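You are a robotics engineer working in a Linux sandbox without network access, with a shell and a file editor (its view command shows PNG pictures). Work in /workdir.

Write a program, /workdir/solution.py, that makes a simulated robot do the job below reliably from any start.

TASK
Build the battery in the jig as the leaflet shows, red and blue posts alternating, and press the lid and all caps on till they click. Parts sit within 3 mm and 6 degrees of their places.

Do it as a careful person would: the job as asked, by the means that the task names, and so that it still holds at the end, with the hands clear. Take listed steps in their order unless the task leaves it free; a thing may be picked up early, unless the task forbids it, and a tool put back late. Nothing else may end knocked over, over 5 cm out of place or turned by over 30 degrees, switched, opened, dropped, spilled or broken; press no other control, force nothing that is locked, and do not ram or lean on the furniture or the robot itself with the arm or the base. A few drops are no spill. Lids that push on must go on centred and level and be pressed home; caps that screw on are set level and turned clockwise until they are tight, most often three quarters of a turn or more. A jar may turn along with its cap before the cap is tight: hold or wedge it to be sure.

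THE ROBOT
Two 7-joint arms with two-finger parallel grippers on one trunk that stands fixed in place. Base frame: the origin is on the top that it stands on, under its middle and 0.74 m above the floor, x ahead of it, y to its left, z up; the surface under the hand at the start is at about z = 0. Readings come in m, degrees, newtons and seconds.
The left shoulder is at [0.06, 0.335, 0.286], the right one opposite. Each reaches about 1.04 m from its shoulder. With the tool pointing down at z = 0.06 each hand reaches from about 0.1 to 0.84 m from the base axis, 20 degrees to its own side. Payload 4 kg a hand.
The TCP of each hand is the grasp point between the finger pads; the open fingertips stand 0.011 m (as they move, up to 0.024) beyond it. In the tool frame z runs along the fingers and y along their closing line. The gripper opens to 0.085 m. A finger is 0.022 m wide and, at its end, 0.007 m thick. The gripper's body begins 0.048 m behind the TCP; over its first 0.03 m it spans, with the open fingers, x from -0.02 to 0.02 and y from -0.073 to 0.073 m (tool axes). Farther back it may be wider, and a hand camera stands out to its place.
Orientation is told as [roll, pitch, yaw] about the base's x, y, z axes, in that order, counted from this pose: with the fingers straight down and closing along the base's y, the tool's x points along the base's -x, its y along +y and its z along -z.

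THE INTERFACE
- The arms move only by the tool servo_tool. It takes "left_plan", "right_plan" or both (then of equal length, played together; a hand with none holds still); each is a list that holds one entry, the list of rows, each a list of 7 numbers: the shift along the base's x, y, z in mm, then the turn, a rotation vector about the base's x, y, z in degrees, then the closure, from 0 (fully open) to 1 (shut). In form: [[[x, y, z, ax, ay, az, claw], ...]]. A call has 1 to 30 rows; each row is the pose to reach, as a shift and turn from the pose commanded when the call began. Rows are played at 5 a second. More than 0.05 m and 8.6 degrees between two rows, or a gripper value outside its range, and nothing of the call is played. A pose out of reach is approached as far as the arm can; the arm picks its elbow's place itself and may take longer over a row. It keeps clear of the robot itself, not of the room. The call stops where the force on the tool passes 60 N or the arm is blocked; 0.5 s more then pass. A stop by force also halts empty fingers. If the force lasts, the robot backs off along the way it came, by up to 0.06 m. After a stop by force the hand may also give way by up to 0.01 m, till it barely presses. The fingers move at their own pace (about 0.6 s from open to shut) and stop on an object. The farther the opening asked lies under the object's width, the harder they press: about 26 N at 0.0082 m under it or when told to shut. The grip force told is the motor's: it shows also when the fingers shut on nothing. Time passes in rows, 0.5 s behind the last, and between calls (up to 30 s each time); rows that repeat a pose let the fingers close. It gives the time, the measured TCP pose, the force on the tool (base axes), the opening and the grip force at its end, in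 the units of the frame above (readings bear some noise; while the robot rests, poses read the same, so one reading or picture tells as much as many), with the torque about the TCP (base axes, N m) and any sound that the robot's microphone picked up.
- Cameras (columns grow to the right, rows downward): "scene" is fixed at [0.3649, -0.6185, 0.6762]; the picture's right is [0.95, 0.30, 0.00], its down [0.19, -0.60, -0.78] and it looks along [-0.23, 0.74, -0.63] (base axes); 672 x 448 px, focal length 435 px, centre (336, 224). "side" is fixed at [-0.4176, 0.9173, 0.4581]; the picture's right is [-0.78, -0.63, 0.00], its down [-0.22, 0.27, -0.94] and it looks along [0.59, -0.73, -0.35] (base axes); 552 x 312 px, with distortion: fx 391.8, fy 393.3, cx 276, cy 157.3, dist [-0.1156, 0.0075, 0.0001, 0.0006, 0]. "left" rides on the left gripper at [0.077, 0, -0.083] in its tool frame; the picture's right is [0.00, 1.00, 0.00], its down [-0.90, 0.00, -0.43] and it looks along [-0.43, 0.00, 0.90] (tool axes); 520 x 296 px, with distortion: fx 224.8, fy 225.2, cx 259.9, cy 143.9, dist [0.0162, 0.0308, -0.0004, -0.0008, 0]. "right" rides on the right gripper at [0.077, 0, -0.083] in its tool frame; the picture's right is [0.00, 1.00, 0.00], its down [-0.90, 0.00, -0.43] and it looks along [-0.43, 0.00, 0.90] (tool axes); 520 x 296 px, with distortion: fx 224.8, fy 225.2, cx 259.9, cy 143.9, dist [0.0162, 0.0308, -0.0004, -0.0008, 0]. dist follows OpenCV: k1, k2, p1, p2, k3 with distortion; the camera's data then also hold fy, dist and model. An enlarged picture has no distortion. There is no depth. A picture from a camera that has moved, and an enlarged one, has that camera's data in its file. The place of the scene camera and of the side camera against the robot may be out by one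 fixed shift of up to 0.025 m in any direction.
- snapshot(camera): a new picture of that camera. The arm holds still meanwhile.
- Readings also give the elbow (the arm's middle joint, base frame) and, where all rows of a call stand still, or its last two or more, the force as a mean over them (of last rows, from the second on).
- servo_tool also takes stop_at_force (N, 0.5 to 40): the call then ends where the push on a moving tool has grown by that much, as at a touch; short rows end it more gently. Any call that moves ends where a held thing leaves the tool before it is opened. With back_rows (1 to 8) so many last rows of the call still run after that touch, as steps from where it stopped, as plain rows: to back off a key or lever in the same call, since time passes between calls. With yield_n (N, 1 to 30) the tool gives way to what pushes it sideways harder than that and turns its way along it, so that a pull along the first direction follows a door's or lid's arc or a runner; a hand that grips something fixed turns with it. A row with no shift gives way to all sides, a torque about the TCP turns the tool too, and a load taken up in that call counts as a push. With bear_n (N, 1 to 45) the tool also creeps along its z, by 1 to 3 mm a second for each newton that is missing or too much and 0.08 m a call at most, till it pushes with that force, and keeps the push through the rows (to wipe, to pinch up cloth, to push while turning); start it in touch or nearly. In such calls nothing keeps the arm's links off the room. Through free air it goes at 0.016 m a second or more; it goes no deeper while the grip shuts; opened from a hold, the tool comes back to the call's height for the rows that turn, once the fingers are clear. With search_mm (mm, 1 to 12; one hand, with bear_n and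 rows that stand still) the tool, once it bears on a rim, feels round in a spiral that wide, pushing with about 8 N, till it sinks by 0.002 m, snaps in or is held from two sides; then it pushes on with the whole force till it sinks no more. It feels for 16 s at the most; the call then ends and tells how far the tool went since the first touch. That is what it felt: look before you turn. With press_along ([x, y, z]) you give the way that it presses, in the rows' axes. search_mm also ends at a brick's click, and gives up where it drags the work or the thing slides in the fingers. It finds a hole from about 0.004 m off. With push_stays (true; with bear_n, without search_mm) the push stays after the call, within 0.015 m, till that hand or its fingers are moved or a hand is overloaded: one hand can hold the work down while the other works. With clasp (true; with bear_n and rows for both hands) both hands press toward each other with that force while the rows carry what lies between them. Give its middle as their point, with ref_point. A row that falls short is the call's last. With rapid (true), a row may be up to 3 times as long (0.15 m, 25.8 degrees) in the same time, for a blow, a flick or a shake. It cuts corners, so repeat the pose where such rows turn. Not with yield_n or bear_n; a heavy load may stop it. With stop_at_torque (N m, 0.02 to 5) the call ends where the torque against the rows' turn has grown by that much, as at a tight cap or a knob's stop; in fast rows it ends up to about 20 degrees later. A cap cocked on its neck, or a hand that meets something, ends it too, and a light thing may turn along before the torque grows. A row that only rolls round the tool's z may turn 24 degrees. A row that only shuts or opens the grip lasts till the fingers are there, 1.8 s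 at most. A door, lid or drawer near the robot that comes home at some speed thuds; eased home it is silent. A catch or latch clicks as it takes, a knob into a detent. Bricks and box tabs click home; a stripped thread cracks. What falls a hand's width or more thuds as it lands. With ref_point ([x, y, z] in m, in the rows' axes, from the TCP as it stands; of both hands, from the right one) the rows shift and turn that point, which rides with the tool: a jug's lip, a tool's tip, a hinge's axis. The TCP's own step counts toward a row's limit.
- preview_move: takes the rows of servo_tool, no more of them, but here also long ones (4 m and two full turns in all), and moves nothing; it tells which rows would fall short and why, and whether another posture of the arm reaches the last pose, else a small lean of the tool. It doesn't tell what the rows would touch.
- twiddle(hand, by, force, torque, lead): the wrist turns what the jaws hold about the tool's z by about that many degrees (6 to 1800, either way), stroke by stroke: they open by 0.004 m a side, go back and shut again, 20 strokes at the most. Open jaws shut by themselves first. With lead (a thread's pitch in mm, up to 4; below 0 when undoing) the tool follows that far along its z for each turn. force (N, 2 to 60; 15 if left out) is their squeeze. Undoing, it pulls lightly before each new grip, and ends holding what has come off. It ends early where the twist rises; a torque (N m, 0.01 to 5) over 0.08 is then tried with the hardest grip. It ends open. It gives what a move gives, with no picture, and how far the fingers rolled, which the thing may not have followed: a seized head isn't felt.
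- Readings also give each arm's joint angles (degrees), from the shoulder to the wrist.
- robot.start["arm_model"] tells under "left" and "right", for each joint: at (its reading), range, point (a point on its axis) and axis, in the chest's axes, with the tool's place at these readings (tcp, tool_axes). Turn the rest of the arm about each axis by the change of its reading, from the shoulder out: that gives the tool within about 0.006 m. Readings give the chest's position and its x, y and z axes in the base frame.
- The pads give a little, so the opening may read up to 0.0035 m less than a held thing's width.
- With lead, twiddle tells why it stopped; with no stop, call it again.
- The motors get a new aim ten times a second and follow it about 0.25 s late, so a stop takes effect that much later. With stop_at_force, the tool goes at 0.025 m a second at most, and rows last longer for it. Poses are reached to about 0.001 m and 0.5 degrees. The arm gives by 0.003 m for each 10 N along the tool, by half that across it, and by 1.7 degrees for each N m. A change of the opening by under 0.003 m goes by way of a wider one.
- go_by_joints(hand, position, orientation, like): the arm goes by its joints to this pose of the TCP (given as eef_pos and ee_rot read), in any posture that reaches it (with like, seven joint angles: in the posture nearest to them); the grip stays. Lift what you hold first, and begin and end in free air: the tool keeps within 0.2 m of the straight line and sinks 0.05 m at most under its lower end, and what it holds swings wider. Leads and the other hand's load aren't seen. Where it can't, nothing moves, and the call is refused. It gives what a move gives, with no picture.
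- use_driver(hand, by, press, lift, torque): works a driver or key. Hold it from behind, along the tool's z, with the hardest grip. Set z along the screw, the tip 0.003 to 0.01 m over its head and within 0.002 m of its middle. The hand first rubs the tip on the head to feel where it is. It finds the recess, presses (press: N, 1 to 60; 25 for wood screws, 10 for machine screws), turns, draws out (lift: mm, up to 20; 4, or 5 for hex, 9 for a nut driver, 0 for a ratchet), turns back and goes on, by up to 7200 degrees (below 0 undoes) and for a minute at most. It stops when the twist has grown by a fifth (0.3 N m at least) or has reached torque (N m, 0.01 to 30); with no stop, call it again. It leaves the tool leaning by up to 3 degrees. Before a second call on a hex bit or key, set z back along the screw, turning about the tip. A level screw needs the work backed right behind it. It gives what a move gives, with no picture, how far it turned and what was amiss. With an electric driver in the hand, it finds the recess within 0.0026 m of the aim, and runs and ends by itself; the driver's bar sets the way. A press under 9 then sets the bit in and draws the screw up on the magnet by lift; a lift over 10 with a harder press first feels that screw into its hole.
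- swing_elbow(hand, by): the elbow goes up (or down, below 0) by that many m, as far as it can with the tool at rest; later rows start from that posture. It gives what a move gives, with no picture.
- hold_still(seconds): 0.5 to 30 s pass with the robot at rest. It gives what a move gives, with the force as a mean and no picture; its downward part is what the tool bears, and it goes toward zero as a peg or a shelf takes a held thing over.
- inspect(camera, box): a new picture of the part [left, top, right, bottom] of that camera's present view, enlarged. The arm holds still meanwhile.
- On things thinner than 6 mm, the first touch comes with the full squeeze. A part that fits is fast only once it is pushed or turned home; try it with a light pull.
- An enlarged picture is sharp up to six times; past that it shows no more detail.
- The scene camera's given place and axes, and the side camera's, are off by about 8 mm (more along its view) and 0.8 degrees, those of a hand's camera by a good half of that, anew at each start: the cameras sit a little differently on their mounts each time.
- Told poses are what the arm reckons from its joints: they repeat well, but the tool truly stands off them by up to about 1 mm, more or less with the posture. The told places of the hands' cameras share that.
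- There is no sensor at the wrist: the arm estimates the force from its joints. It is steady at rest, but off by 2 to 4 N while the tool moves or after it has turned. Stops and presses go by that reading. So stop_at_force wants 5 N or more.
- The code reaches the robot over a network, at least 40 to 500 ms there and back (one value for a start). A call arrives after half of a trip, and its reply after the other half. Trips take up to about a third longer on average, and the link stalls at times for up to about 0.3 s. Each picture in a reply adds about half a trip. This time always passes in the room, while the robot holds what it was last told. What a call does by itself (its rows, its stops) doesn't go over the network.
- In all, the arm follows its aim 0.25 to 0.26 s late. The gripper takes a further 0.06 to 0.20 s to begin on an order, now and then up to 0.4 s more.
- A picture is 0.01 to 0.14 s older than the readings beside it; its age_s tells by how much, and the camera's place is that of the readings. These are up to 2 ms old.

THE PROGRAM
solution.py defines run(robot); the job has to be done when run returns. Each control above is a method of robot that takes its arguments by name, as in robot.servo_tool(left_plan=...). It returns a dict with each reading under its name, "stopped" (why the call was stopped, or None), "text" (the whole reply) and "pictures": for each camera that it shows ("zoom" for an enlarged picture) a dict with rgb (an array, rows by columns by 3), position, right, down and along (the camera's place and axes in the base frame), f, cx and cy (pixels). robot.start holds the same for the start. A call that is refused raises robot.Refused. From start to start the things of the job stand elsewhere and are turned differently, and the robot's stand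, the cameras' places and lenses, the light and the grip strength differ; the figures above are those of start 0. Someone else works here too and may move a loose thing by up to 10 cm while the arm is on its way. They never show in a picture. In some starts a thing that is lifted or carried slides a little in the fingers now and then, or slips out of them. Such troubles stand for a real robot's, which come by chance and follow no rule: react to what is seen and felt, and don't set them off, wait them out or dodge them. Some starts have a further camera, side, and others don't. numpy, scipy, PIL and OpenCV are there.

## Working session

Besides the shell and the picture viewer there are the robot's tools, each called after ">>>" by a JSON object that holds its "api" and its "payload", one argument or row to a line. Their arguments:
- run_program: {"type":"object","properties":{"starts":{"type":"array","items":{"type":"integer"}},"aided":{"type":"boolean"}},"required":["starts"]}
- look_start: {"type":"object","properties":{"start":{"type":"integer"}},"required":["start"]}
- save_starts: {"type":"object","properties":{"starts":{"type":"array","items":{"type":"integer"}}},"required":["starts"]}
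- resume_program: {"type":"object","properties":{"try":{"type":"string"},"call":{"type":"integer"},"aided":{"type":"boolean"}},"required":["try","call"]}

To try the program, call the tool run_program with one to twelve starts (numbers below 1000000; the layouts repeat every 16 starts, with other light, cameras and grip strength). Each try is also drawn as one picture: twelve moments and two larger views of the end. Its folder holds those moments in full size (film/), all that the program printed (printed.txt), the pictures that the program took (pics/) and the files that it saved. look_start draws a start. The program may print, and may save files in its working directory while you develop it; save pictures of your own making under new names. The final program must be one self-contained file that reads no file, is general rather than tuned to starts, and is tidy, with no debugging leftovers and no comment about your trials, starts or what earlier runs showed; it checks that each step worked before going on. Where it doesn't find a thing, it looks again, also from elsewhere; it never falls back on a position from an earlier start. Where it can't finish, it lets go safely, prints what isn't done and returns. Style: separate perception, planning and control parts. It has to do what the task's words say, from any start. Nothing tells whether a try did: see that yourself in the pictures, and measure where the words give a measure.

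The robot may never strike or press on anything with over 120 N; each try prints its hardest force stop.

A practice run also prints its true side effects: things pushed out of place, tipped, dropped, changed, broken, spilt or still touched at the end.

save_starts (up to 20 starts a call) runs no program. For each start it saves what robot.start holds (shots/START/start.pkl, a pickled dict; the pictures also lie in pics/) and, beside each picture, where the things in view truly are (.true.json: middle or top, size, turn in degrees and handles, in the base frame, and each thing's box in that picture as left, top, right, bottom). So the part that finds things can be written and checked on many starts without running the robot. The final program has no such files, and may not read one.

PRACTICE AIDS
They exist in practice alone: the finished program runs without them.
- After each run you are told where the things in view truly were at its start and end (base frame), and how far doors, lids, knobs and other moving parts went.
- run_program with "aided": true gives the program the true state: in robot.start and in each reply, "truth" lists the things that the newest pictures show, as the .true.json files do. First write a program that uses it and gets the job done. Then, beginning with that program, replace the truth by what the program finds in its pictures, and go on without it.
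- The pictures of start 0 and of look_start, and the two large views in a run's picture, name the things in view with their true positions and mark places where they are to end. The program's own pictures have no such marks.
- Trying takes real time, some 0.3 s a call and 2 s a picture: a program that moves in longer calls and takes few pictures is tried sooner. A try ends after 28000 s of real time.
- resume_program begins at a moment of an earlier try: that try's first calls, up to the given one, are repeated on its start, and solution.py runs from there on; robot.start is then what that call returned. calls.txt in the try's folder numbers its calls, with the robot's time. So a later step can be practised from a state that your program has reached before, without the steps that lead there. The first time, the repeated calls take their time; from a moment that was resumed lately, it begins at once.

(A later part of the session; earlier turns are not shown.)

View /tmp/a.png

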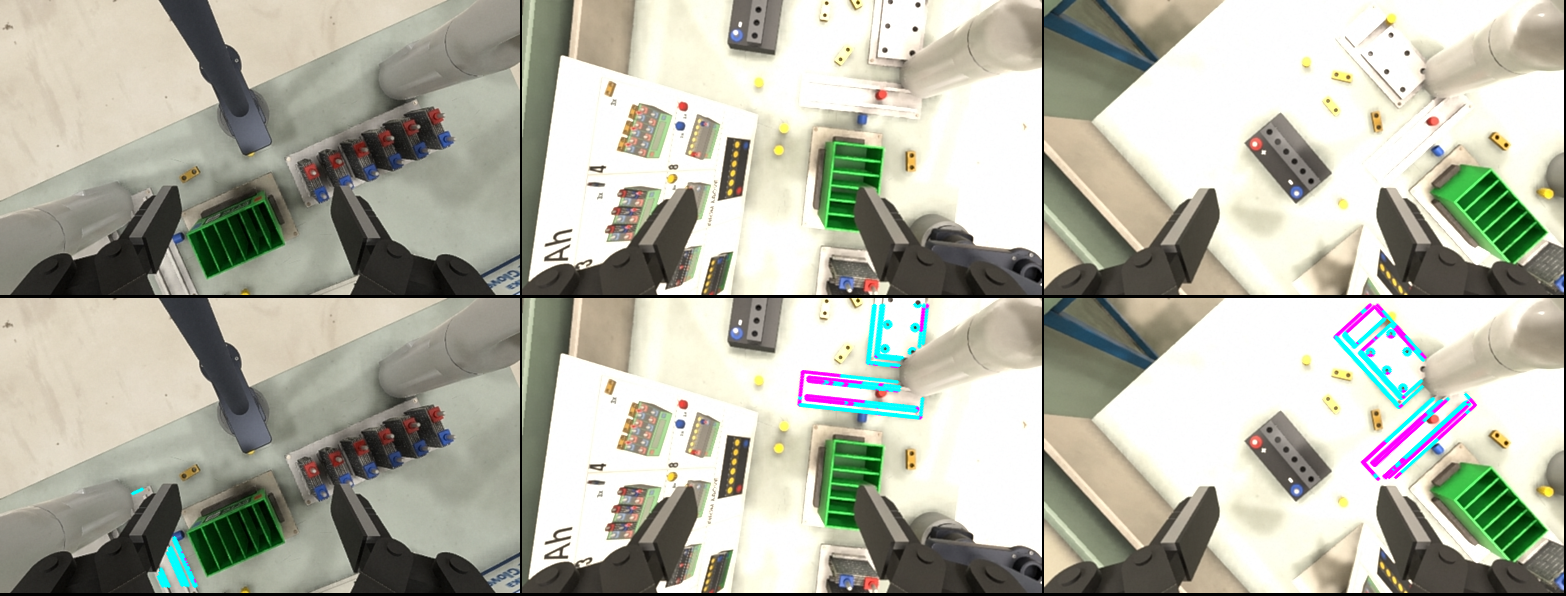

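```bash
cd /workdir && cat src/a_geometry.py src/b_models.py src/c_perception.py
```

```text
"""Builds the battery of the leaflet: plate groups, cell links, lid, vent caps and terminal caps.

The file has six parts: geometry, the models of the things, perception, planning, control and the job.
Lengths are in metres, angles in degrees, and poses are 4 x 4 matrices in the base frame.
"""
import contextlib
import copy
import functools
import itertools
from dataclasses import dataclass, field

import cv2
import numpy as np
from scipy.fft import fft2, ifft2
from scipy.linalg import block_diag
from scipy.sparse.csgraph import dijkstra
from scipy.spatial import ConvexHull
from scipy.spatial.transform import Rotation

# ======================================================================================================
# Geometry
# ======================================================================================================

MM = 1e-3
UP = np.array([0.0, 0.0, 1.0])
NOTHING = np.zeros((0, 5, 4))
CORNERS = np.array(list(itertools.product((-1.0, 1.0), repeat=3)))


def norm(v):
    return np.linalg.norm(v, axis=-1)


def unit(v):
    v = np.asarray(v, float)
    return v / np.maximum(norm(v), 1e-12)[..., None]


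def wrap(degrees):
    return (degrees + 180.0) % 360.0 - 180.0


def frame(position=(0, 0, 0), rotation=None):
    position = np.asarray(position, float)
    rotation = np.eye(3) if rotation is None else np.asarray(rotation, float)
    pose = np.zeros(np.broadcast_shapes(position.shape[:-1], rotation.shape[:-2]) + (4, 4))
    pose[..., :3, :3], pose[..., :3, 3], pose[..., 3, 3] = rotation, position, 1.0
    return pose


def shift(x=0.0, y=0.0, z=0.0):
    return frame(np.stack(np.broadcast_arrays(x, y, z), -1))


def turn(axis, degrees):
    """The pose, or poses, turned about 'x', 'y' or 'z'."""
    angle = np.radians(np.asarray(degrees, float))
    i, j = {'x': (1, 2), 'y': (2, 0), 'z': (0, 1)}[axis]
    pose = np.tile(np.eye(4), angle.shape + (1, 1))
    pose[..., i, i] = pose[..., j, j] = np.cos(angle)
    pose[..., j, i] = np.sin(angle)
    pose[..., i, j] = -pose[..., j, i]
    return pose


def inverse(pose):
    back = np.swapaxes(pose[..., :3, :3], -1, -2)
    return frame(-(back @ pose[..., :3, 3:])[..., 0], back)


def apply(pose, points):
    return np.asarray(points, float) @ pose[:3, :3].T + pose[:3, 3]


def motion(step):
    """The pose for a shift and a rotation vector in radians."""
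    return frame(step[:3], cv2.Rodrigues(np.array(step[3:6], float))[0])


def step_of(pose):
    return np.r_[pose[:3, 3], Rotation.from_matrix(pose[:3, :3]).as_rotvec()]


def moved(pose, by):
    return frame(by) @ pose


def angle_between(a, b):
    return np.degrees(np.arccos(np.clip((unit(a) * unit(b)).sum(-1), -1, 1)))


def turn_between(a, b):
    trace = (a[..., :3, :3] * b[..., :3, :3]).sum((-1, -2))
    return np.degrees(np.arccos(np.clip((trace - 1) / 2, -1, 1)))


def distance(a, b):
    return norm(a[..., :3, 3] - b[..., :3, 3])


def heading(pose):
    return np.degrees(np.arctan2(pose[1, 0], pose[0, 0]))


def level(position, yaw):
    return moved(turn('z', yaw), position)


def pointing(z, towards_x):
    """Rotations whose z is given and whose x is nearest to the other vector."""
    z = unit(z)
    y = unit(np.cross(z, towards_x))
    return np.stack(np.broadcast_arrays(np.cross(y, z), y, z), -1)


def without_spin(pose, other):
    """The pose turned about its z to be nearest to the other one."""
    return frame(pose[:3, 3], pointing(pose[:3, 2], other[:3, 0]))


def between(a, b, shares):
    """Poses on the straight way from a to b."""
    shares = np.asarray(shares, float)[:, None]
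    whole = Rotation.from_matrix(b[:3, :3] @ a[:3, :3].T).as_rotvec()
    return frame(a[:3, 3] + shares * (b[:3, 3] - a[:3, 3]),
                 Rotation.from_rotvec(shares * whole).as_matrix() @ a[:3, :3])


def box(x, y, z, skin=0.0):
    """A box with a rounded skin, from its extents in mm: its pose, then a row of half sizes and the skin."""
    ends = np.stack(np.broadcast_arrays(*x, *y, *z, -skin, skin), -1) * MM
    low, high = ends[..., 0::2], ends[..., 1::2]
    return np.concatenate([frame((low + high)[..., :3] / 2), np.abs(high - low)[..., None, :] / 2], -2)


def rod(a, b, radius):
    """The box that is a round rod from a to b."""
    way = np.asarray(b, float) - a
    sizes = np.stack(np.broadcast_arrays(0.0, 0.0, norm(way) / 2, radius), -1)
    pose = frame(a + way / 2, pointing(way, np.eye(3)[np.abs(way).argmin(-1)]))
    return np.concatenate([pose, sizes[..., None, :]], -2)


def together(*boxes):
    return np.stack(np.broadcast_arrays(*boxes), -3)


def placed(pose, boxes):
    poses = pose[..., None, :, :] @ boxes[..., :4, :]
    return np.concatenate([poses, np.broadcast_to(boxes[..., 4:, :], poses.shape[:-2] + (1, 4))], -2)


def bounds(boxes):
    reach = (np.abs(boxes[..., :3, :3]) * boxes[..., 4:, :3]).sum(-1) + boxes[..., 4, 3:]
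    return boxes[..., :3, 3] - reach, boxes[..., :3, 3] + reach


def box_gaps(a, b):
    """The distances between pairs of boxes, by separating axes; below zero they overlap."""
    relative = inverse(b[:, :4]) @ a[:, :4]
    axes, middle = relative[:, :3, :3], relative[:, None, :3, 3]
    rows, half_a, half_b = np.swapaxes(axes, 1, 2), a[:, 4:, :3], b[:, 4:, :3]
    on_a = middle
    for _ in range(4):
        on_b = np.clip(on_a, -half_b, half_b)
        on_a = middle + np.clip((on_b - middle) @ axes, -half_a, half_a) @ rows
    crossed = [rows @ np.cross(np.eye(3), axis) for axis in np.eye(3)]
    tried = np.concatenate([np.broadcast_to(np.eye(3), rows.shape), rows, *crossed, on_a - on_b], 1) + 1e-9
    apart = np.abs(np.einsum('pkj,pj->pk', tried, middle[:, 0]))
    apart -= np.einsum('pkj,pj->pk', np.abs(tried), half_b[:, 0])
    apart -= np.einsum('pkj,pj->pk', np.abs(tried @ axes), half_a[:, 0])
    return (apart / np.sqrt(np.einsum('pkj,pkj->pk', tried, tried))).max(1) - a[:, 4, 3] - b[:, 4, 3]


def gaps(movers, still, far):
    """For each set of moving boxes the least distance to the still ones, counted up to far."""
    least = np.full(len(movers), far)
    if len(movers) and len(still):
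        (low, high), (still_low, still_high) = bounds(movers), bounds(still)
        near = True
        for axis in range(3):
            near &= low[..., axis, None] - far < still_high[:, axis]
            near &= high[..., axis, None] + far > still_low[:, axis]
        pairs = np.argwhere(near)
        for first in range(0, len(pairs), 4000):
            n, k, m = pairs[first:first + 4000].T
            np.minimum.at(least, n, box_gaps(movers[n, k], still[m]))
    return least


def blocked(points, eyes, boxes, grow=0.0):
    """For each box and each point, whether the box lies between the point and its eye."""
    way = eyes - np.atleast_2d(points)
    start = (points + 2 * MM * unit(way) - boxes[:, None, :3, 3]) @ boxes[:, :3, :3]
    way = way @ boxes[:, :3, :3] + 1e-12
    half = boxes[:, 4:, :3] + boxes[:, 4:, 3:] + grow
    a, b = (-half - start) / way, (half - start) / way
    enter, leave = np.minimum(a, b).max(-1), np.maximum(a, b).min(-1)
    off_axis = np.abs(start[..., 0] * way[..., 1] - start[..., 1] * way[..., 0]) / norm(way[..., :2])
    girth = norm(boxes[:, 4:, :2]) + boxes[:, 4:, 3] + grow
    return (enter < leave) & (leave > 0) & (enter < 1) & (off_axis < girth)


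class Solid:
    """A convex piece of a thing, with sample points along its edges."""

    def __init__(self, vertices, tint=None, spacing=1.5 * MM, creases=True):
        hull = ConvexHull(vertices)
        self.vertices, self.tint = np.asarray(vertices)[hull.vertices], tint
        self.planes = np.unique(hull.equations.round(7), axis=0)
        rows = []
        for face, neighbours in enumerate(hull.neighbors):
            for k, other in enumerate(neighbours):
                first, second = hull.equations[face, :3], hull.equations[other, :3]
                if other < face or first @ second > 0.99999 or spacing is None:
                    continue
                a, b = hull.points[np.delete(hull.simplices[face], k)]
                count = max(1, round(norm(b - a) / spacing))
                sharp = creases and first @ second < 0.75
                rows += [np.r_[a + (b - a) * (i + 0.5) / count, unit(b - a), first, second, sharp]
                         for i in range(count)]
        self.samples = np.array(rows).reshape(-1, 13)

    def crossing(self, points, eye):
        """Where the lines from the points (at 0) to the eye (at 1) enter and leave the solid."""
        normals = self.planes[:, :3].T
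        room = -self.planes[:, 3] - points @ normals
        rate = (eye - points) @ normals
        at = room / np.where(np.abs(rate) < 1e-12, 1e-12, rate)
        return np.where(rate <= -1e-12, at, -np.inf).max(1), np.where(rate > -1e-12, at, np.inf).min(1)


def block(x, y, z, bevel=0.0, pose=np.eye(4), **looks):
    """A cuboid from its extents in mm."""
    corners = np.array(list(itertools.product(sorted(x), sorted(y), sorted(z))))
    cut = np.vstack([corners - bevel * CORNERS * (1 - axis) for axis in np.eye(3)])
    return Solid(apply(pose, np.unique(cut, axis=0) * MM), **looks)


def lathe(profile, x=0.0, y=0.0, sides=32, **looks):
    """A turned piece from its (radius, height) pairs in mm."""
    angles = np.arange(sides) * 2 * np.pi / sides
    swell = 2 / (1 + np.cos(np.pi / sides))
    return Solid(np.array([(x + swell * r * np.cos(a), y + swell * r * np.sin(a), z)
                           for r, z in profile for a in angles]) * MM, **looks)


def rim(x, y, z, radius, facing=1.0, count=24):
    """Edge samples round the mouth of a hole (mm) in a level face."""
    angles = np.arange(count) * 2 * np.pi / count
    c, s, zero = np.cos(angles), np.sin(angles), np.zeros(count)
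    normal = np.c_[zero, zero, zero + facing]
    return np.c_[np.c_[x + radius * c, y + radius * s, z + zero] * MM, -s, c, zero, normal, normal, zero + 1]


class Shape:
    """How a thing looks: convex solids and the rims of its holes."""

    def __init__(self, solids, rims=()):
        self.solids = solids
        pieces = [solid.samples for solid in solids] + list(rims)
        self.samples = np.vstack(pieces)
        self.owner = np.repeat(np.arange(len(pieces)), [len(piece) for piece in pieces])
        self.tints = np.array([solid.tint or '' for solid in solids] + [''] * len(rims))
        self.vertices = np.vstack([solid.vertices for solid in solids])
        self.middle = (self.vertices.min(0) + self.vertices.max(0)) / 2
        self.radius = norm(self.vertices - self.middle).max()

    def edges(self, eye):
        """Edge points seen from the eye, their outward directions, and the colour that ends at each."""
        s = self.samples
        sight = unit(eye - s[:, :3])
        first, second = (s[:, 6:9] * sight).sum(1), (s[:, 9:12] * sight).sum(1)
        outline = first * second < 0
        shown = outline | ((np.minimum(first, second) > 0.12) & (s[:, 12] > 0))
        s, sight, owner, outline = s[shown], sight[shown], self.owner[shown], outline[shown]
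        outward = unit(np.cross(s[:, 3:6], sight))
        outward *= np.where((outward * (s[:, 6:9] + s[:, 9:12])).sum(1) < 0, -1, 1)[:, None]
        tints, seen = np.where(outline, self.tints[owner], ''), np.ones(len(s), bool)
        beside = s[:, :3] + 0.1 * MM * outward + 0.5 * MM * sight
        for k, solid in enumerate(self.solids):
            enter, leave = solid.crossing(beside, eye)
            met = (enter < leave) & (owner != k)
            seen &= ~(met & (leave > 0))
            tints[met & (tints == solid.tint)] = ''
        return s[seen, :3], outward[seen], tints[seen]
# ======================================================================================================
# Models of the robot and of the things (sizes in mm)
# ======================================================================================================

OPEN = 0.085
COLUMN = together(rod(np.array([0, 0, -0.05]), [0, 0, 0.22], 0.05), rod(np.array([0, 0, 0.27]), [0, 0, 0.29], 0.06),
                  box((-80, 0), (-35, 35), (0, 75), 4))
MAST = together(rod(np.array([0, 0, -0.05]), [0, 0, 0.022], 0.051), box((-31, 31), (-31, 31), (0, 95), 5),
                box((-100, 77), (-28, 28), (96, 109), 4), rod(np.array([0, 0, 0.1]), [-0.2, 0, 0.7], 0.026))


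def fingertip(width):
    """How far the fingertips stand beyond the TCP at this opening."""
    return (np.sqrt(57.05 ** 2 - (width / MM / 2 - 5.1) ** 2) - 32.7) * MM


def hand_boxes(width, spare):
    """The hand in the tool's frame, with fingers anywhere from this width to that much more on each side."""
    tip, inner = fingertip(width) / MM, width / MM / 2
    outer = inner + spare / MM
    knuckle = outer + 31
    linkage = np.maximum(knuckle, 69)
    fingers = [piece for s in (-1, 1) for piece in (
        box((-11, 11), (s * inner, s * (outer + 7.5)), (tip - 38, tip), 0.6),
        box((-11, 11), (s * inner, s * (outer + 13.5)), (tip - 42, tip - 6.5), 0.8),
        box((-18, 18), (s * inner, s * knuckle), (-90, tip - 42), 2))]
    return together(
        *fingers,
        box((-20, 20), (-(knuckle + linkage) / 2, (knuckle + linkage) / 2), (-90, tip - 56), 2),
        box((-20, 20), (-linkage, linkage), (-102, tip - 74), 3),
        box((-55, -35), (-17, 17), (-124, -82), 3),
        box((36, 100), (-14, 14), (-122, -79), 4),
        box((36, 73), (-42, 42), (-160, -138), 8),
        rod(np.array([0, 0, -0.25]), [0, 0, -0.118], 0.04),
        rod(np.array([0, 0, -0.31]), [0, 0, -0.26], 0.048))


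def pads(width):
    """How the fingers look to the hand's camera."""
    tip, inner = fingertip(width) / MM, width / MM / 2
    side = [(10.8, tip - 37)] + [(6.6 + 4.2 * np.cos(a), tip - 4.2 + 4.2 * np.sin(a)) for a in np.arange(7) * np.pi / 12]
    pad = np.array([(s * x, inner + y, z) for x, z in side for s in (-1, 1) for y in (-0.1, 6.7)]) * MM
    return Shape([solid for s in (-1, 1) for solid in (
        Solid(pad * [1, s, 1], tint='black', creases=False, spacing=MM),
        block((-9, 9), (s * (inner + 2), s * (inner + 14)), (tip - 60, tip - 6), tint='black', spacing=None))])


OPEN_HAND, SHUT_HAND = hand_boxes(OPEN, 0.0), hand_boxes(0.0, 0.0)
FINGERS = OPEN_HAND[:6]


@dataclass
class Pinch:
    """Where pads can hold a part: the frame's y is the closing line, the patch its half size in x and z (mm)."""

    pose: np.ndarray
    width: float
    patch: tuple
    cost: float = 0.0


@dataclass(eq=False)
class Kind:
    """A sort of thing.

    Marks are its coloured spots, spins its symmetries and rests its poses on the bench. It is free of its seat
    when lifted by the rise. If it has a press (N), it clicks home under that, and the button is a place for it.
    """

    name: str
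    shape: Shape
    boxes: np.ndarray = None
    count: int = 1
    marks: dict = field(default_factory=dict)
    pinches: list = field(default_factory=list)
    spins: np.ndarray = field(default_factory=lambda: turn('z', [0]))
    rests: list = field(default_factory=list)
< truncated lines 365-775 >
...ros(len(state))
        for slackness in (3, 2, 1.5, 1, 1):
            weighted = slope.T * weight / scale ** 2 / (1 + ((miss - slope @ change) / scale / slackness) ** 2) ** 2
            change = np.linalg.solve(weighted @ slope + np.diag(prior), weighted @ miss - prior * state)
        state += change
        pose = about @ motion(state) @ inverse(about) @ start
        for camera, own in mounts.items():
            camera.mount[3:] = state[own]
        met = np.abs(miss - slope @ change) < np.maximum(1.5 * scale, 0.55 * MM / len(views))
        support = met.sum() / max(looked, min(12 * len(views), 30))
    return Fit(pose, support)


def edge_slopes(points, outward, about):
    """How fast edge points move outward for shifts and turns in the given frame."""
    return np.c_[outward @ about[:3, :3], np.cross(points - about[:3, 3], outward) @ about[:3, :3]]


def best_fit(shape, poses, views, boxes, reach, keep=3, backdrop=NOTHING, **options):
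    """The best of the fits that begin at the most promising of the poses."""
    def promise(pose):
        misses = np.concatenate([match_edges(shape, pose, view, boxes, reach, backdrop)[2] for view in views])
        return np.nansum(np.exp(-(2 * misses / reach) ** 2)) / max(len(misses), 30)

    poses = sorted(poses, key=promise)[-keep:] if len(poses) > keep else poses
    return max((fit(shape, pose, views, boxes, reach, backdrop=backdrop, **options) for pose in poses),
               key=lambda found: found.support)


def balance_colours(views):
    """Sets a camera's gains so that the bench and the floor, which fill most of its wide views, are grey."""
    pixels = np.concatenate([view.rgb[::4, ::4].reshape(-1, 3) for view in views]).astype(float)
    views[0].camera.gain = 175 / np.median(pixels[pixels.sum(1) > np.median(pixels.sum(1))], axis=0)


def mount_by_fingers(views, width):
    """Shifts a camera on its mount till the open fingers, the same in all its wide views, are where they show."""
    view = copy.copy(views[0])
    view.camera.mount = np.zeros(6)
    view.rgb, view.robot = np.percentile([other.rgb for other in views], 70, axis=0), NOTHING
    tried = np.array(list(itertools.product(range(-20, 21, 5), range(-20, 21, 5), (-12, 0, 12)))) * MM
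    found = best_fit(pads(width), moved(view.tool, tried @ view.pose[:3, :3].T), [view], NOTHING, 5 * MM,
                     freedom=spread(20, 20, 20, 0.01, 0.01, 0.01), about=view.tool)
    view.camera.mount[:3] = -(inverse(view.tool) @ found.pose)[:3, 3]
    return found.support


def set_up_camera(views, width):
    """Sets a camera's colours and place from its wide views. Tells whether that worked."""
    if len(views) < 3:
        return False
    balance_colours(views)
    return mount_by_fingers(views, width) > 0.6


# ---- Finding the fixtures in wide views ---------------------------------------------------------------

class Overhead:
    """The bench as if seen from straight above, put together from wide views."""

    CELL = 3 * MM

    def __init__(self, views):
        self.views = views
        self.grid = np.stack(np.meshgrid(np.arange(-32, 224), np.arange(-320, 320), 0, indexing='ij'),
                             -1)[:, :, 0] * self.CELL

    def mean(self, height, measure):
        points, total, count = self.grid + height * UP, 0.0, 1.0
        for view in self.views:
            seen = view.clear_at(view.project(points))
            total, count = total + measure(view.colours(points)) * seen, count + seen
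        return total / count

    def patch(self, tint, height, size):
        """The middle of the largest patch of a colour."""
        strength = cv2.GaussianBlur(self.mean(height, lambda rgb: tint_of(rgb, tint) > TINTED) ** 3,
                                    (0, 0), size / self.CELL)
        return self.grid.reshape(-1, 3)[strength.argmax()]

    def edges(self, height):
        """Edges at that height, as complex numbers whose angle is twice the edge's direction."""
        def measure(rgb):
            light = np.log(rgb + 20)
            square = ((cv2.Sobel(light, -1, 0, 1) * 1j - cv2.Sobel(light, -1, 1, 0)) ** 2).sum(-1)
            return square / (np.abs(square) + 0.3)
        return self.mean(height, measure)

    def places(self, shape, boxes, count=6):
        """Scores and poses at which the shape's level top edges best meet those that are seen beside the boxes."""
        s = shape.samples
        s = s[(np.abs(s[:, 5]) < 0.01) & (np.maximum(s[:, 8], s[:, 11]) > 0.3)]
        heights = s[:, 2].round(3)
        points = self.grid.reshape(-1, 3)
        free = ~np.any([blocked(points, points + UP, piece[None]) for piece in boxes], 0).reshape(self.grid.shape[:2])
        spectra = {height: fft2((self.edges(height) * free).astype(np.complex64)) for height in set(heights)}
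        found = []
        for yaw in np.arange(0, 360, 1.5):
            cells = np.rint(apply(turn('z', yaw), s[:, :3]) / self.CELL).astype(int)
            directions = ((s[:, 3] + 1j * s[:, 4]) * np.exp(1j * np.radians(yaw))) ** 2
            product = 0
            for height, spectrum in spectra.items():
                template = np.zeros_like(spectrum)
                np.add.at(template, tuple(cells[heights == height, :2].T), directions[heights == height])
                product = product + spectrum * fft2(template).conj()
            score = ifft2(product).real
            found.append(Fit(level(points[score.argmax()], yaw), score.max() / len(s)))
        return distinct(sorted(found, key=lambda place: -place.support), count,
                        lambda a, b: distance(a.pose, b.pose) < 0.02 and turn_between(a.pose, b.pose) < 8)


def distinct(items, count, alike):
    """The first so many items of which no two are alike."""
    kept = []
    for item in items:
        if len(kept) < count and not any(alike(item, other) for other in kept):
            kept.append(item)
    return kept


def find_case(views):
    """The green case, to a few mm."""
    middle = Overhead(views).patch('green', 0.07, 0.03)
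    poses = [level(middle, yaw) for yaw in range(-90, 90, 10)]
    return best_fit(CASE.shape, poses, views, MAST, 0.02, freedom=spread(30, 30, 5, 0.05, 0.05, 20))


def label_to_front(pose, views, boxes):
    """The case's pose, turned so that the wall with the red and the blue mark is its front."""
    def evidence(case):
        votes = [0.0]
        for view, tint in itertools.product(views, CASE.marks):
            point = case.mark(tint)[None]
            if angle_between(view.eye - point[0], -case.pose[:3, 0]) < 82 and view.shows(point, boxes)[0]:
                colour = view.colours(point[None])
                votes.append((tint_of(colour, tint) - tint_of(colour, 'green')).item())
        return np.mean(votes)
    return max((Thing(CASE, pose @ turn('z', yaw)) for yaw in (0, 180)), key=evidence).pose


# ---- Finding the parts by their colours ---------------------------------------------------------------

@dataclass(eq=False)
class Spot:
    """A place where the rays to patches of one colour meet."""

    tint: str
    point: np.ndarray
    votes: float


def patches(view, tint, known):
    """The pixels of each patch of a colour that none of the known things accounts for."""
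    mask = view.mask(tint)
    for thing in known:
        if angle_between(thing.middle - view.eye, view.pose[:3, 2]) < 60:
            rim_width = 1 + round(1.5 * MM / view.pixel_size(thing.middle))
            for solid in thing.kind.shape.solids:
                if solid.tint == tint:
                    hull = cv2.convexHull(np.rint(view.project(apply(thing.pose, solid.vertices))).astype(np.int32))
                    cv2.polylines(cv2.fillConvexPoly(mask, hull, 0), [hull], True, 0, 2 * rim_width)
    count, labels, stats, _ = cv2.connectedComponentsWithStats(mask)
    return [np.argwhere(labels == k)[:, ::-1] for k in range(1, count) if stats[k, cv2.CC_STAT_AREA] > 7]


def meeting(eyes_a, rays_a, eyes_b, rays_b):
    """Where pairs of rays come closest, and by how much they miss each other."""
    cosine = (rays_a * rays_b).sum(1)
    on_a, on_b = ((rays * (eyes_b - eyes_a)).sum(1) for rays in (rays_a, rays_b))
    sine2 = np.maximum(1 - cosine ** 2, 1e-9)
    a = eyes_a + ((on_a - cosine * on_b) / sine2)[:, None] * rays_a
    b = eyes_b + ((cosine * on_a - on_b) / sine2)[:, None] * rays_b
    return (a + b) / 2, np.where(sine2 > 0.02, norm(a - b), np.inf)


def find_spots(views, tint, known, least=1.55):
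    """Spots of a colour, about as large as a cap or a link; those on which most views agree come first."""
    screens = np.concatenate([MAST[2:]] + [thing.boxes() for thing in known if thing.kind is LEAFLET])
    sightings = np.array([np.r_[view.eye, view.rays(pixels.mean(0)[None])[0], len(pixels) / view.focal ** 2]
                          for view in views for pixels in patches(view, tint, known)
                          if view.clear_at(pixels).mean() > 0.6]).reshape(-1, 7)
    sightings = sightings[sightings[:, 5] < -0.3]
    floor = sightings[:, :3] - sightings[:, 3:6] * (sightings[:, 2:3] - 0.012) / sightings[:, 5:6]
    free = ~blocked(floor, sightings[:, :3], screens).any(0)
    eyes, rays, sizes = np.split(sightings[free], [3, 6], axis=1)
    first, second = np.triu_indices(len(rays), 1)
    points, miss = meeting(eyes[first], rays[first], eyes[second], rays[second])
    points = np.r_[points[(miss < 7 * MM) & (points[:, 2] > -0.008) & (points[:, 2] < 0.14)], floor[free]]
    ways = points[:, None] - eyes
    areas = sizes[:, 0] * (norm(ways) / MM) ** 2
    votes = np.maximum(1 - (norm(np.cross(ways, rays)) / (8 * MM)) ** 2, 0) * (areas > 50) * (areas < 2500)
    spots = []
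    while votes.size and votes.sum(1).max() > least:
        k = votes.sum(1).argmax()
        across = (np.eye(3) - rays[:, :, None] * rays[:, None]) * votes[k, :, None, None]
        pull = np.linalg.solve(across.sum(0) + 0.01 * np.eye(3), np.einsum('nij,nj->i', across, ways[k]))
        spots.append(Spot(tint, points[k] - pull, votes[k].sum()))
        votes[:, votes[k] > 0] = 0
    return spots


def marked_poses(kind, red, blue):
    """The poses that put a kind's red and blue marks on two points, the upright one first."""
    def axes(a, b):
        return frame((a + b) / 2, pointing(b - a, UP))

    marks = [np.multiply(kind.marks[tint], MM) for tint in ('red', 'blue')]
    if abs(norm(blue - red) - norm(marks[1] - marks[0])) > 7 * MM:
        return []
    poses = axes(red, blue) @ turn('z', sorted(range(-120, 121, 15), key=abs)) @ inverse(axes(*marks))
    return [pose for pose in poses if kind.lowest(pose) > -0.2 * kind.shape.radius]


def find_marked(kind, views, known, boxes):
    """The fits of the things of a kind that have a red and a blue mark, the best first."""
    fits = []
    for red, blue in itertools.product(*[find_spots(views, tint, known) for tint in ('red', 'blue')]):
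        if poses := marked_poses(kind, red.point, blue.point):
            near = [view for view in views if view.clear_at(view.project((red.point + blue.point) / 2))]
            if kind is not LEAFLET:
                fits.append(best_fit(kind.shape, poses, near or views, boxes, 6 * MM))
            elif abs(red.point[2] + blue.point[2] - 2 * kind.marks['red'][2] * MM) < 0.025:
                pose = level(poses[0][:3, 3] * [1, 1, 0], heading(poses[0]))
                fits.append(fit(kind.shape, pose, views, boxes, 8 * MM, ON_BENCH))
    fits = sorted((found for found in fits if found.support > 0.66), key=lambda found: -found.support)
    return distinct(fits, kind.count, lambda a, b: distance(a.pose, b.pose) < 0.015)


def outline(view, spot, known, boxes):
    """Rows of a direction across the line of sight and how far the patch at the spot reaches that way."""
    sight, pixel = spot.point - view.eye, view.pixel_size(spot.point)
    found = patches(view, spot.tint, known)
    near = [(norm(pixels - view.project(spot.point)) * pixel < 14 * MM).sum() for pixels in found]
    if max(near, default=0) * (pixel / MM) ** 2 < 40:
        return np.zeros((0, 4))
    rays = view.rays(found[np.argmax(near)])
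    points = rays * (sight @ sight / (rays @ sight))[:, None] - sight
    directions = ALL_ROUND[:, :3, 0] @ pointing(sight, view.pose[:3, 0]).T
    farthest = points[(points @ directions.T).argmax(0)]
    free = view.shows(spot.point + farthest + 3 * MM * directions - 0.02 * unit(sight), boxes)
    return np.c_[directions, (farthest * directions).sum(1)][free]


def outlined_poses(kind, point, outlines):
    """The poses of a small part that explain its outlines best; each of them may be shifted a little."""
    directions, extents = np.split(np.concatenate(outlines), [3], axis=1)
    slopes = np.c_[directions, block_diag(*[rows[:, :3] for rows in outlines])]
    solver = np.linalg.solve(slopes.T @ slopes + np.diag([0.01] * 3 + [1.0] * 3 * len(outlines)), slopes.T)
    yaw, pitch, roll = np.mgrid[0:360:15, 0:181:15, 0:1 if kind.round else 180:15].reshape(3, -1)
    turns = (turn('z', yaw) @ turn('y', pitch) @ turn('x', roll))[:, :3, :3]
    vertices = turns @ kind.shape.vertices.T
    misses = extents.T - (directions @ vertices).max(2)
    shifts = misses @ solver.T
    sunk = np.maximum(-(point[2] + shifts[:, 2] + vertices[:, 2].min(1)) - 3 * MM, 0)
    order = np.argsort(np.abs(misses - shifts @ slopes.T).mean(1) + 0.2 * sunk)
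    best = distinct(order[:300], 4, lambda a, b: np.abs(misses[a] - misses[b]).mean() < 0.3 * MM)
    return list(frame(point + shifts[best, :3], turns[best]))


def find_small(kinds, spot, views, known, boxes):
    """The kind of small part that fits the close views of a spot best, and its fit."""
    nearby = [other for other in find_spots(views, spot.tint, known) if norm(other.point - spot.point) < 0.02]
    spot = max(nearby + [spot], key=lambda other: other.votes)
    outlines = [rows for view in views if len(rows := outline(view, spot, known, boxes)) > 8]
    choices = list(itertools.combinations(outlines, 2)) + [outlines] * (len(outlines) > 2)
    return max(((kind, fit(kind.shape, pose, views, boxes, 3 * MM))
                for kind in kinds for choice in choices for pose in outlined_poses(kind, spot.point, choice)),
               key=lambda found: found[1].support, default=(None, Fit(None, 0.0)))


def settled(kind, pose):
    """The pose made truly level, and set on the bench, where it is nearly so."""
    if kind.round and abs(pose[2, 2]) < 0.99:
        pose = pose @ turn('z', np.degrees(np.arctan2(-pose[2, 1], -pose[2, 0])))
    ups = np.concatenate([(pose @ kind.spins)[:, :3, :3] @ rest[2, :3] for rest in kind.rests])
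    up = ups[ups[:, 2].argmax()]
    if angle_between(up, UP) < np.degrees(1.8 * MM / min(kind.shape.radius, 0.06)):
        middle = frame(apply(pose, kind.shape.middle))
        pose = middle @ motion(np.r_[0, 0, 0, np.cross(up, UP)]) @ inverse(middle) @ pose
    lowest = kind.lowest(pose)
    return moved(pose, -lowest * UP) if lowest < 2.5 * MM else pose
```

```bash
cd /workdir && cat src/f_job.py
```

```text
# ======================================================================================================
# The job
# ======================================================================================================

class Hopeless(Exception):
    """The job cannot be carried on."""


class Scout:
    """Finds the things on the bench with the hands' cameras."""

    CLOSE = 0.035
    ARCS = (0.34, 0.42, 0.28, 0.5)

    def __init__(self, pilot, bench):
        self.pilot, self.bench = pilot, bench
        self.missing = []

    def sweep(self, radius):
        """Wide views from an arc round each arm's base."""
        views = []
        for arm in self.pilot.arms:
            roll = -120 * np.sign(arm.posture[5])
            tools = arm.chain.hovering(np.arange(-84, 109, 24) * arm.chain.outward, radius, Pilot.HIGH, 25, roll)
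            for tool in tools[self.pilot.space(arm).clearance(tools, OPEN_HAND, 0.02) > 0.01]:
                if self.pilot.reach_viewpoint(arm, tool):
                    views.append(self.pilot.look(arm))
        return views

    def study(self, targets):
        """Takes enlarged views of each target from several sides."""
        pilot, failures = self.pilot, 0
        while failures < 4 and (wanting := [target for target in targets if len(target.views) < target.wanted]):
            offers = []
            for arm in pilot.arms:
                boxes = np.concatenate([self.bench.boxes(), pilot.other(arm).body()])
                value, tool, shown = best_viewpoint(pilot.space(arm), arm.camera, wanting, boxes)
                offers.append((value * (1 if arm is pilot.busy else 0.3), arm, tool, shown))
            value, arm, tool, shown = max(offers, key=lambda offer: offer[0])
            if not shown:
                return
            if pilot.reach_viewpoint(arm, tool):
                for target in shown:
                    target.views.append(pilot.look(arm, target.point, target.radius))
            else:
                failures += 1

    def calibrate(self, case, views):
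        """Finds where the case is and, from that, how the cameras are turned. Tells whether all views agree."""
        for reach in (8 * MM, 3 * MM):
            pose = level(case.pose[:3, 3] * [1, 1, 0], heading(case.pose))
            found = fit(CASE.shape, pose, views, np.concatenate([MAST, placed(pose, JIG)]), reach, ON_BENCH,
                        cameras=[arm.camera for arm in self.pilot.arms])
            case.pose = found.pose
        return found.support > 0.6

    def get_bearings(self):
        """Sweeps till the cameras are set right and agree on the case. Gives the case and the views."""
        views = []
        for radius in self.ARCS:
            views += self.sweep(radius)
            if all([set_up_camera([view for view in views if view.camera is arm.camera], arm.width)
                    for arm in self.pilot.arms]):
                case = Thing(CASE, find_case(views).pose)
                if self.calibrate(case, views):
                    return self.bench.add(CASE, case.pose), views
        raise Hopeless('the case is not to be seen')

    def survey(self):
        """Finds the fixtures and the parts."""
        bench, (case, views) = self.bench, self.get_bearings()
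        self.add_marked(views)
        self.add_trays(views)
        rims = [Target(apply(case.pose, [0, 0, 0.08]), 0.1, camera=arm.camera) for arm in self.pilot.arms]
        spots = self.new_spots(views, [])
        targets = [Target(spot.point, self.CLOSE) for spot in spots]
        self.study(targets + rims)
        views += [view for target in rims for view in target.views]
        self.calibrate(case, views)
        case.pose = label_to_front(case.pose, views, MAST)
        for part in bench.loose(GROUP, LID):
            part.pose = settled(part.kind, fit(part.kind.shape, part.pose, views, bench.screens(part), 5 * MM).pose)
        self.add_rack()
        self.add_small(spots, targets)
        self.collect(views, spots)

    def add_marked(self, views):
        bench = self.bench
        for kind in filter(bench.lacks, (LEAFLET, GROUP, LID)):
            for found in find_marked(kind, views, bench.in_sight(), bench.boxes()):
                if bench.lacks(kind):
                    bench.add(kind, settled(kind, found.pose))

    def add_trays(self, views):
        for kind in (LINK_TRAY, CAP_TRAY):
            found = best_fit(kind.shape, Overhead(views).places(kind.shape), views, self.bench.boxes(), 6 * MM,
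                             freedom=ON_BENCH)
            if found.support > 0.6:
                self.bench.add(kind, found.pose)

    def add_rack(self):
        """The rack is under the groups that stand upright above the bench."""
        for group in self.bench.all(GROUP):
            if group.pose[2, 3] > 2 * MM and angle_between(group.pose[:3, 2], UP) < 10:
                slot = self.bench.add(RACK_SLOT, level(group.pose[:3, 3] * [1, 1, 0], heading(group.pose)))
                group.pose = slot.pose @ shift(z=RACK_FLOOR * MM)

    def new_spots(self, views, examined):
        """The likeliest spots for the lacking small parts."""
        bench, spots = self.bench, []
        for tint in ('yellow', 'red', 'blue'):
            if lacking := sum(kind.count - len(bench.all(kind)) for kind in SMALL_PARTS if tint in kind.marks):
                rated = [(spot.votes - 5 * away, spot) for spot in find_spots(views, tint, bench.in_sight(), 0.9)
                         if (away := min(norm(thing.middle - spot.point) for thing in bench.things)) < 0.5
                         and all(other.tint != tint or norm(other.point - spot.point) > 0.012 for other in examined)]
                spots += [spot for _, spot in sorted(rated, key=lambda pair: -pair[0])[:lacking]]
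        return spots

    def add_small(self, spots, targets):
        bench = self.bench
        for spot, target in zip(spots, targets):
            kinds = [kind for kind in SMALL_PARTS if spot.tint in kind.marks]
            kind, found = find_small(kinds, spot, target.views, bench.in_sight(), bench.boxes())
            if found.support > 0.6 and bench.lacks(kind):
                bench.add(kind, settled(kind, found.pose))

    def collect(self, views, examined=()):
        """Adds the lacking parts that show in some wide views."""
        self.add_marked(views)
        for _ in range(3):
            spots = self.new_spots(views, examined)
            targets = [Target(spot.point, self.CLOSE) for spot in spots]
            self.study(targets)
            self.add_small(spots, targets)
            examined = [*examined, *spots]

    def forget(self, part):
        self.bench.things.remove(part)
        self.missing.append(part)

    def look_for(self, part):
        """Looks round the place where a part was lost, and at that very place."""
        bench, kind, point = self.bench, part.kind, part.middle
        low, high = bounds(bench.boxes())
        under = ((low < point) & (high > point))[:, :2].all(1) & (high[:, 2] < 0.14)
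        target = Target(np.r_[point[:2], high[under, 2].max(initial=0)], 0.15)
        self.study([target])
        self.collect(target.views)
        if bench.lacks(kind) and target.views:
            found = fit(kind.shape, part.pose, target.views, bench.boxes(), 5 * MM, backdrop=bench.backdrop(kind))
            if found.support > 0.75:
                bench.add(kind, settled(kind, found.pose))

    def search(self, kind):
        """Looks for the parts that were lost, and all over the bench while none of this kind is known."""
        while self.missing:
            self.look_for(self.missing.pop())
        for radius in np.roll(self.ARCS, -1):
            if not self.bench.loose(kind):
                self.collect(self.sweep(radius))
        if not self.bench.loose(kind):
            raise Hopeless(f'no {kind.name} is to be seen')

    def refit(self, arm, thing, likely, freedom, about=None, possible=()):
        """A thing's pose in one picture from where the hand is, if it shows near a likely or a possible one."""
        shape, bench = thing.kind.shape, self.bench
        view = self.pilot.look(arm, thing.middle, shape.radius + 0.012)
        backdrop = np.concatenate([bench.backdrop(thing.kind, thing), placed(arm.tool, arm.hand()[:len(FINGERS)])])
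        pose, needed = None, 0.6
        for poses in (likely, possible):
            if len(poses) and needed < 0.83:
                found = best_fit(shape, poses, [view], bench.screens(thing), 5 * MM, 8, backdrop, freedom=freedom,
                                 about=about)
                if found.support > needed:
                    pose = without_spin(found.pose, thing.pose) if thing.kind.round else found.pose
                needed = max(found.support + 0.08, 0.64)
        return pose

    def check(self, arm, part, *other_poses):
        """Makes sure that a part lies before the hand about as believed."""
        x, y = np.mgrid[-8:9:4, -8:9:4].reshape(2, -1) * MM
        pose = self.refit(arm, part, [part.pose, *other_poses], spread(6, 6, 0.3, 0.3, 0.3, 10),
                          possible=shift(x, y) @ part.pose)
        if pose is None:
            raise Lost(part, 'is not where it was')
        part.pose = settled(part.kind, pose)

    def check_hold(self, arm):
        """Finds how the part lies in the fingers; it may have slid or turned between them."""
        part, pinch = arm.load, arm.tool @ shift(z=fingertip(arm.width) - 4 * MM)
        x, z, swung, twisted = np.c_[np.mgrid[-8:9:4, -8:9:4, -60:61:10, 0:1].reshape(4, -1),
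                                     np.mgrid[-4:5:4, -4:5:4, -10:11:10, -18:19:6].reshape(4, -1)]
        slid = pinch @ shift(x * MM, 0, z * MM) @ turn('y', swung) @ inverse(pinch) @ part.pose @ turn('z', twisted)
        pose = self.refit(arm, part, [part.pose], spread(2, 1, 2, 1.5, 8, 1.5), pinch, slid)
        if pose is not None:
            part.pose, arm.hold = pose, inverse(arm.tool) @ pose
        return pose is not None

    def check_base(self, arm, base):
        """Tells the motion by which the case or the lid seems off its believed pose, as this arm now stands."""
        pose = self.refit(arm, base, [base.pose], spread(3, 3, 0.5, 0.05, 0.05, 2))
        return np.eye(4) if pose is None else pose @ inverse(base.pose)


class Fitter:
    """Brings a part to one seat."""

    STEPS = 30
    EASY, AWKWARD = 8.0, 16.0

    def __init__(self, pilot, scout, bench, seat):
        self.pilot, self.scout, self.bench, self.seat = pilot, scout, bench, seat
        self.kind, self.place = seat.kind, bench.place_of(seat)
        self.detours = None
        self.clicks, self.pressings, self.doubts = pilot.clicks, 0, 0

    def fill(self):
        if not any(self.attempt(self.advance) for _ in range(self.STEPS)):
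            raise Hopeless(f'the {self.seat.name} does not go in')

    def attempt(self, step, *arguments):
        try:
            return step(*arguments)
        except (Trouble, self.pilot.robot.Refused) as trouble:
            print(f'{self.seat.name}: {trouble}')
            self.detours = None
            if isinstance(trouble, Lost):
                self.scout.forget(trouble.part)

    def advance(self):
        """Takes the next step towards filling the seat, by how things now stand. Tells whether it is filled."""
        for arm in self.pilot.arms:
            if arm.load:
                return self.deliver(arm)
        self.scout.search(self.kind)
        part = min(self.bench.loose(self.kind), key=lambda part: distance(part.pose, self.place))
        if self.kind.press and part.within(self.place, 6 * MM, self.kind.rise - 4 * MM, 15):
            self.pressings += 1
            self.secure(part)
            filled = self.pilot.clicks > self.clicks or self.pressings > 2 and part.within(self.place)
        else:
            filled = part.within(self.place)
        if filled:
            part.seat = self.seat
        return filled or self.fetch()

    def ways(self, detours, *without):
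        """The ways straight to the seat, or also those by a new grip on the bench."""
        spaces = self.pilot.spaces(*without)
        if not detours:
            return Ways(self.kind, [self.place], spaces)
        if not self.detours:
            self.detours = Ways(self.kind, [self.place, *resting_poses(self.kind, self.bench, spaces)], spaces)
        return self.detours

    def fetch(self):
        """Picks up a part that lies loose on the battery, or else the one that is easiest to bring to the seat."""
        parts = self.bench.loose(self.kind)
        astray = [part for part in parts if self.bench.on_battery(part)]
        for detours, step, good in ((False, 15, self.EASY), (True, 15, self.AWKWARD), (True, 5, np.inf)):
            ways = self.ways(detours, *astray)
            move = min((best_move(self.pilot.spaces(part), part, grips_for(self.kind, step), ways.onward)
                        for part in astray or parts), key=lambda move: move.cost)
            if move.cost < good:
                return self.take(self.pilot.arms[move.arm], move.part, move.tool, move.width)
        return self.drag((astray or parts)[0])

    def drag(self, part):
        """Slides a part out of a corner where the fingers cannot close on it."""
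        move, slide = best_drag(self.pilot.spaces(part), part)
        if move.cost == np.inf:
            raise Hopeless(f'no hand gets at a {self.kind.name}')
        arm = self.pilot.arms[move.arm]
        arm.opening = 0.0
        with self.pilot.visit(arm, move.tool, move.tool @ BACK):
            arm.feel(move.tool, then_down=0.012)
            pressing = moved(arm.tool, -3 * MM * UP)
            arm.feel(pressing, moved(pressing, slide), force=20.0)
        arm.feel(arm.tool @ BACK)
        raise Lost(part, 'has been slid out of a corner')

    def take(self, arm, part, tool, width):
        grip, space = inverse(part.pose) @ tool, self.pilot.space(arm, part)
        arm.opening = wide = width + 2 * finger_spare(space, tool, width)
        with self.pilot.visit(arm, tool, tool @ BACK):
            self.scout.check(arm, part)
            planned, tool = tool, part.pose @ grip
            if distance(planned, tool) > 6 * MM or turn_between(planned, tool) > 8:
                return
            arm.feel(tool @ shift(z=-0.025), tool)
            if distance(arm.tool, tool) > 2.5 * MM:
                raise Trouble('the fingers met something on their way to the part')
            arm.set_fingers(0.0)
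            if abs((found := arm.width) - width) > 3.5 * MM:
                arm.set_fingers(wide)
                raise Lost(part, 'has gone') if found < 3 * MM else Trouble('the fingers did not close as planned')
            arm.load, arm.hold = part, inverse(arm.tool) @ part.pose
            if arm.feel(moved(tool, free_lift(space, tool, arm.hand(), part) * UP), force=20.0):
                arm.let_go(wide)
                raise Trouble('the part does not come up')
        self.doubts = 0

    def deliver(self, arm):
        """Takes the held part to the seat, or to the bench for a new grip."""
        for detours, good in ((False, self.EASY), (True, np.inf)):
            offers = self.ways(detours).places(self.pilot.space(arm), arm.hold, arm.width)
            cost, k, tool = min(offers[self.doubts >= 3:], default=(np.inf, 0, None))
            if cost < good and self.doubts < 6:
                return self.put(arm, tool, None if k else self.bench.all(self.seat.base)[0])
        raise Lost(self.pilot.set_aside(arm), 'was held badly and has been set down')

    def put(self, arm, tool, base):
        """Sets the held part into the seat on its base, or on the bench if no base is given."""
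        part, goal = arm.load, tool @ arm.hold
        with self.pilot.visit(arm, tool, moved(tool, (self.kind.rise + HOVER) * UP)):
            self.doubts += 1
            if not self.scout.check_hold(arm) and base:
                raise Trouble('the part does not show in the fingers as it should')
            seeming = self.scout.check_base(arm, base) if base else np.eye(4)
            planned, tool = tool, seeming @ goal @ inverse(arm.hold)
            if distance(planned, tool) > 8 * MM or turn_between(planned, tool) > 8:
                return
            self.lower(arm, tool, base)
            if base and self.kind.press and self.pilot.clicks <= self.clicks:
                arm.push(self.kind.press)
            spare = finger_spare(self.pilot.space(arm), arm.tool, arm.width)
            arm.let_go(arm.width + 2 * np.clip(spare, 2.5 * MM, 4.5 * MM))
        part.pose = settled(self.kind, moved(seeming @ goal, (part.pose[2, 3] - goal[2, 3]) * UP))
        arm.glide(arm.tool @ BACK)
        self.scout.check(arm, part, seeming @ goal)
        part.pose = inverse(seeming) @ part.pose

    def lower(self, arm, tool, base):
        """Lowers the held part till it bears, and makes sure that it has entered its seat."""
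        rise = self.kind.rise
        if not arm.feel(moved(tool, (rise + HOVER / 2) * UP), moved(tool, rise * UP)):
            arm.feel(moved(tool, (rise - 2 * MM) * UP), moved(tool, 3 * MM * UP), then_down=0.012)
        if base and arm.tool[2, 3] - tool[2, 3] > 8 * MM:
            arm.feel_round(10.0)
        if arm.tool[2, 3] - tool[2, 3] > 8 * MM:
            raise Trouble('the part came down on something')

    def secure(self, part):
        """Presses the part, and the earlier ones that may have come loose under it, while a click is missing."""
        earlier = [other for other in self.bench.things if other.seat and other.kind.press]
        parts = [part] + sorted(earlier, key=lambda other: other.kind is not LID)
        for harder, other in itertools.product((2, 10, 2), parts):
            if self.pilot.clicks < len(parts):
                self.press(other, other.kind.press + harder * min(self.pressings, 2))

    def press(self, part, force):
        """Presses a part home with the shut fingertips, if a hand gets at it."""
        move = best_press(self.pilot.spaces(part), part)
        if move.cost == np.inf:
            return
        arm = self.pilot.arms[move.arm]
        arm.opening = 0.0
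        with self.pilot.visit(arm, move.tool, move.tool @ BACK):
            arm.feel(moved(move.tool, 3 * MM * UP), then_down=0.015)
            arm.push(force)
            part.pose = moved(part.pose, (arm.tool[2, 3] - move.tool[2, 3] + MM) * UP)
        arm.glide(move.tool @ BACK)
        self.scout.check(arm, part, level(part.pose[:3, 3], heading(part.pose)))


def run(robot):
    bench, steps = Bench(), leaflet_steps()
    pilot = Pilot(robot, bench)
    scout = Scout(pilot, bench)
    try:
        pilot.get_ready()
        scout.survey()
        for _ in range(2 * len(steps)):
            if empty := bench.empty(steps):
                Fitter(pilot, scout, bench, empty[0]).fill()
    except (Hopeless, Trouble, robot.Refused) as reason:
        print(f'Stopped: {reason}.')
    pilot.withdraw()
    silent = sum(seat.kind.press > 0 for seat in steps) - pilot.clicks
    if empty := bench.empty(steps):
        print(f'Not done: {", ".join(seat.name for seat in empty)}.')
    elif silent > 0:
        print(f'Not done: all parts are in place, but {silent} of the lid and caps gave no lasting click.')
    else:
        print('The battery is built.')
```

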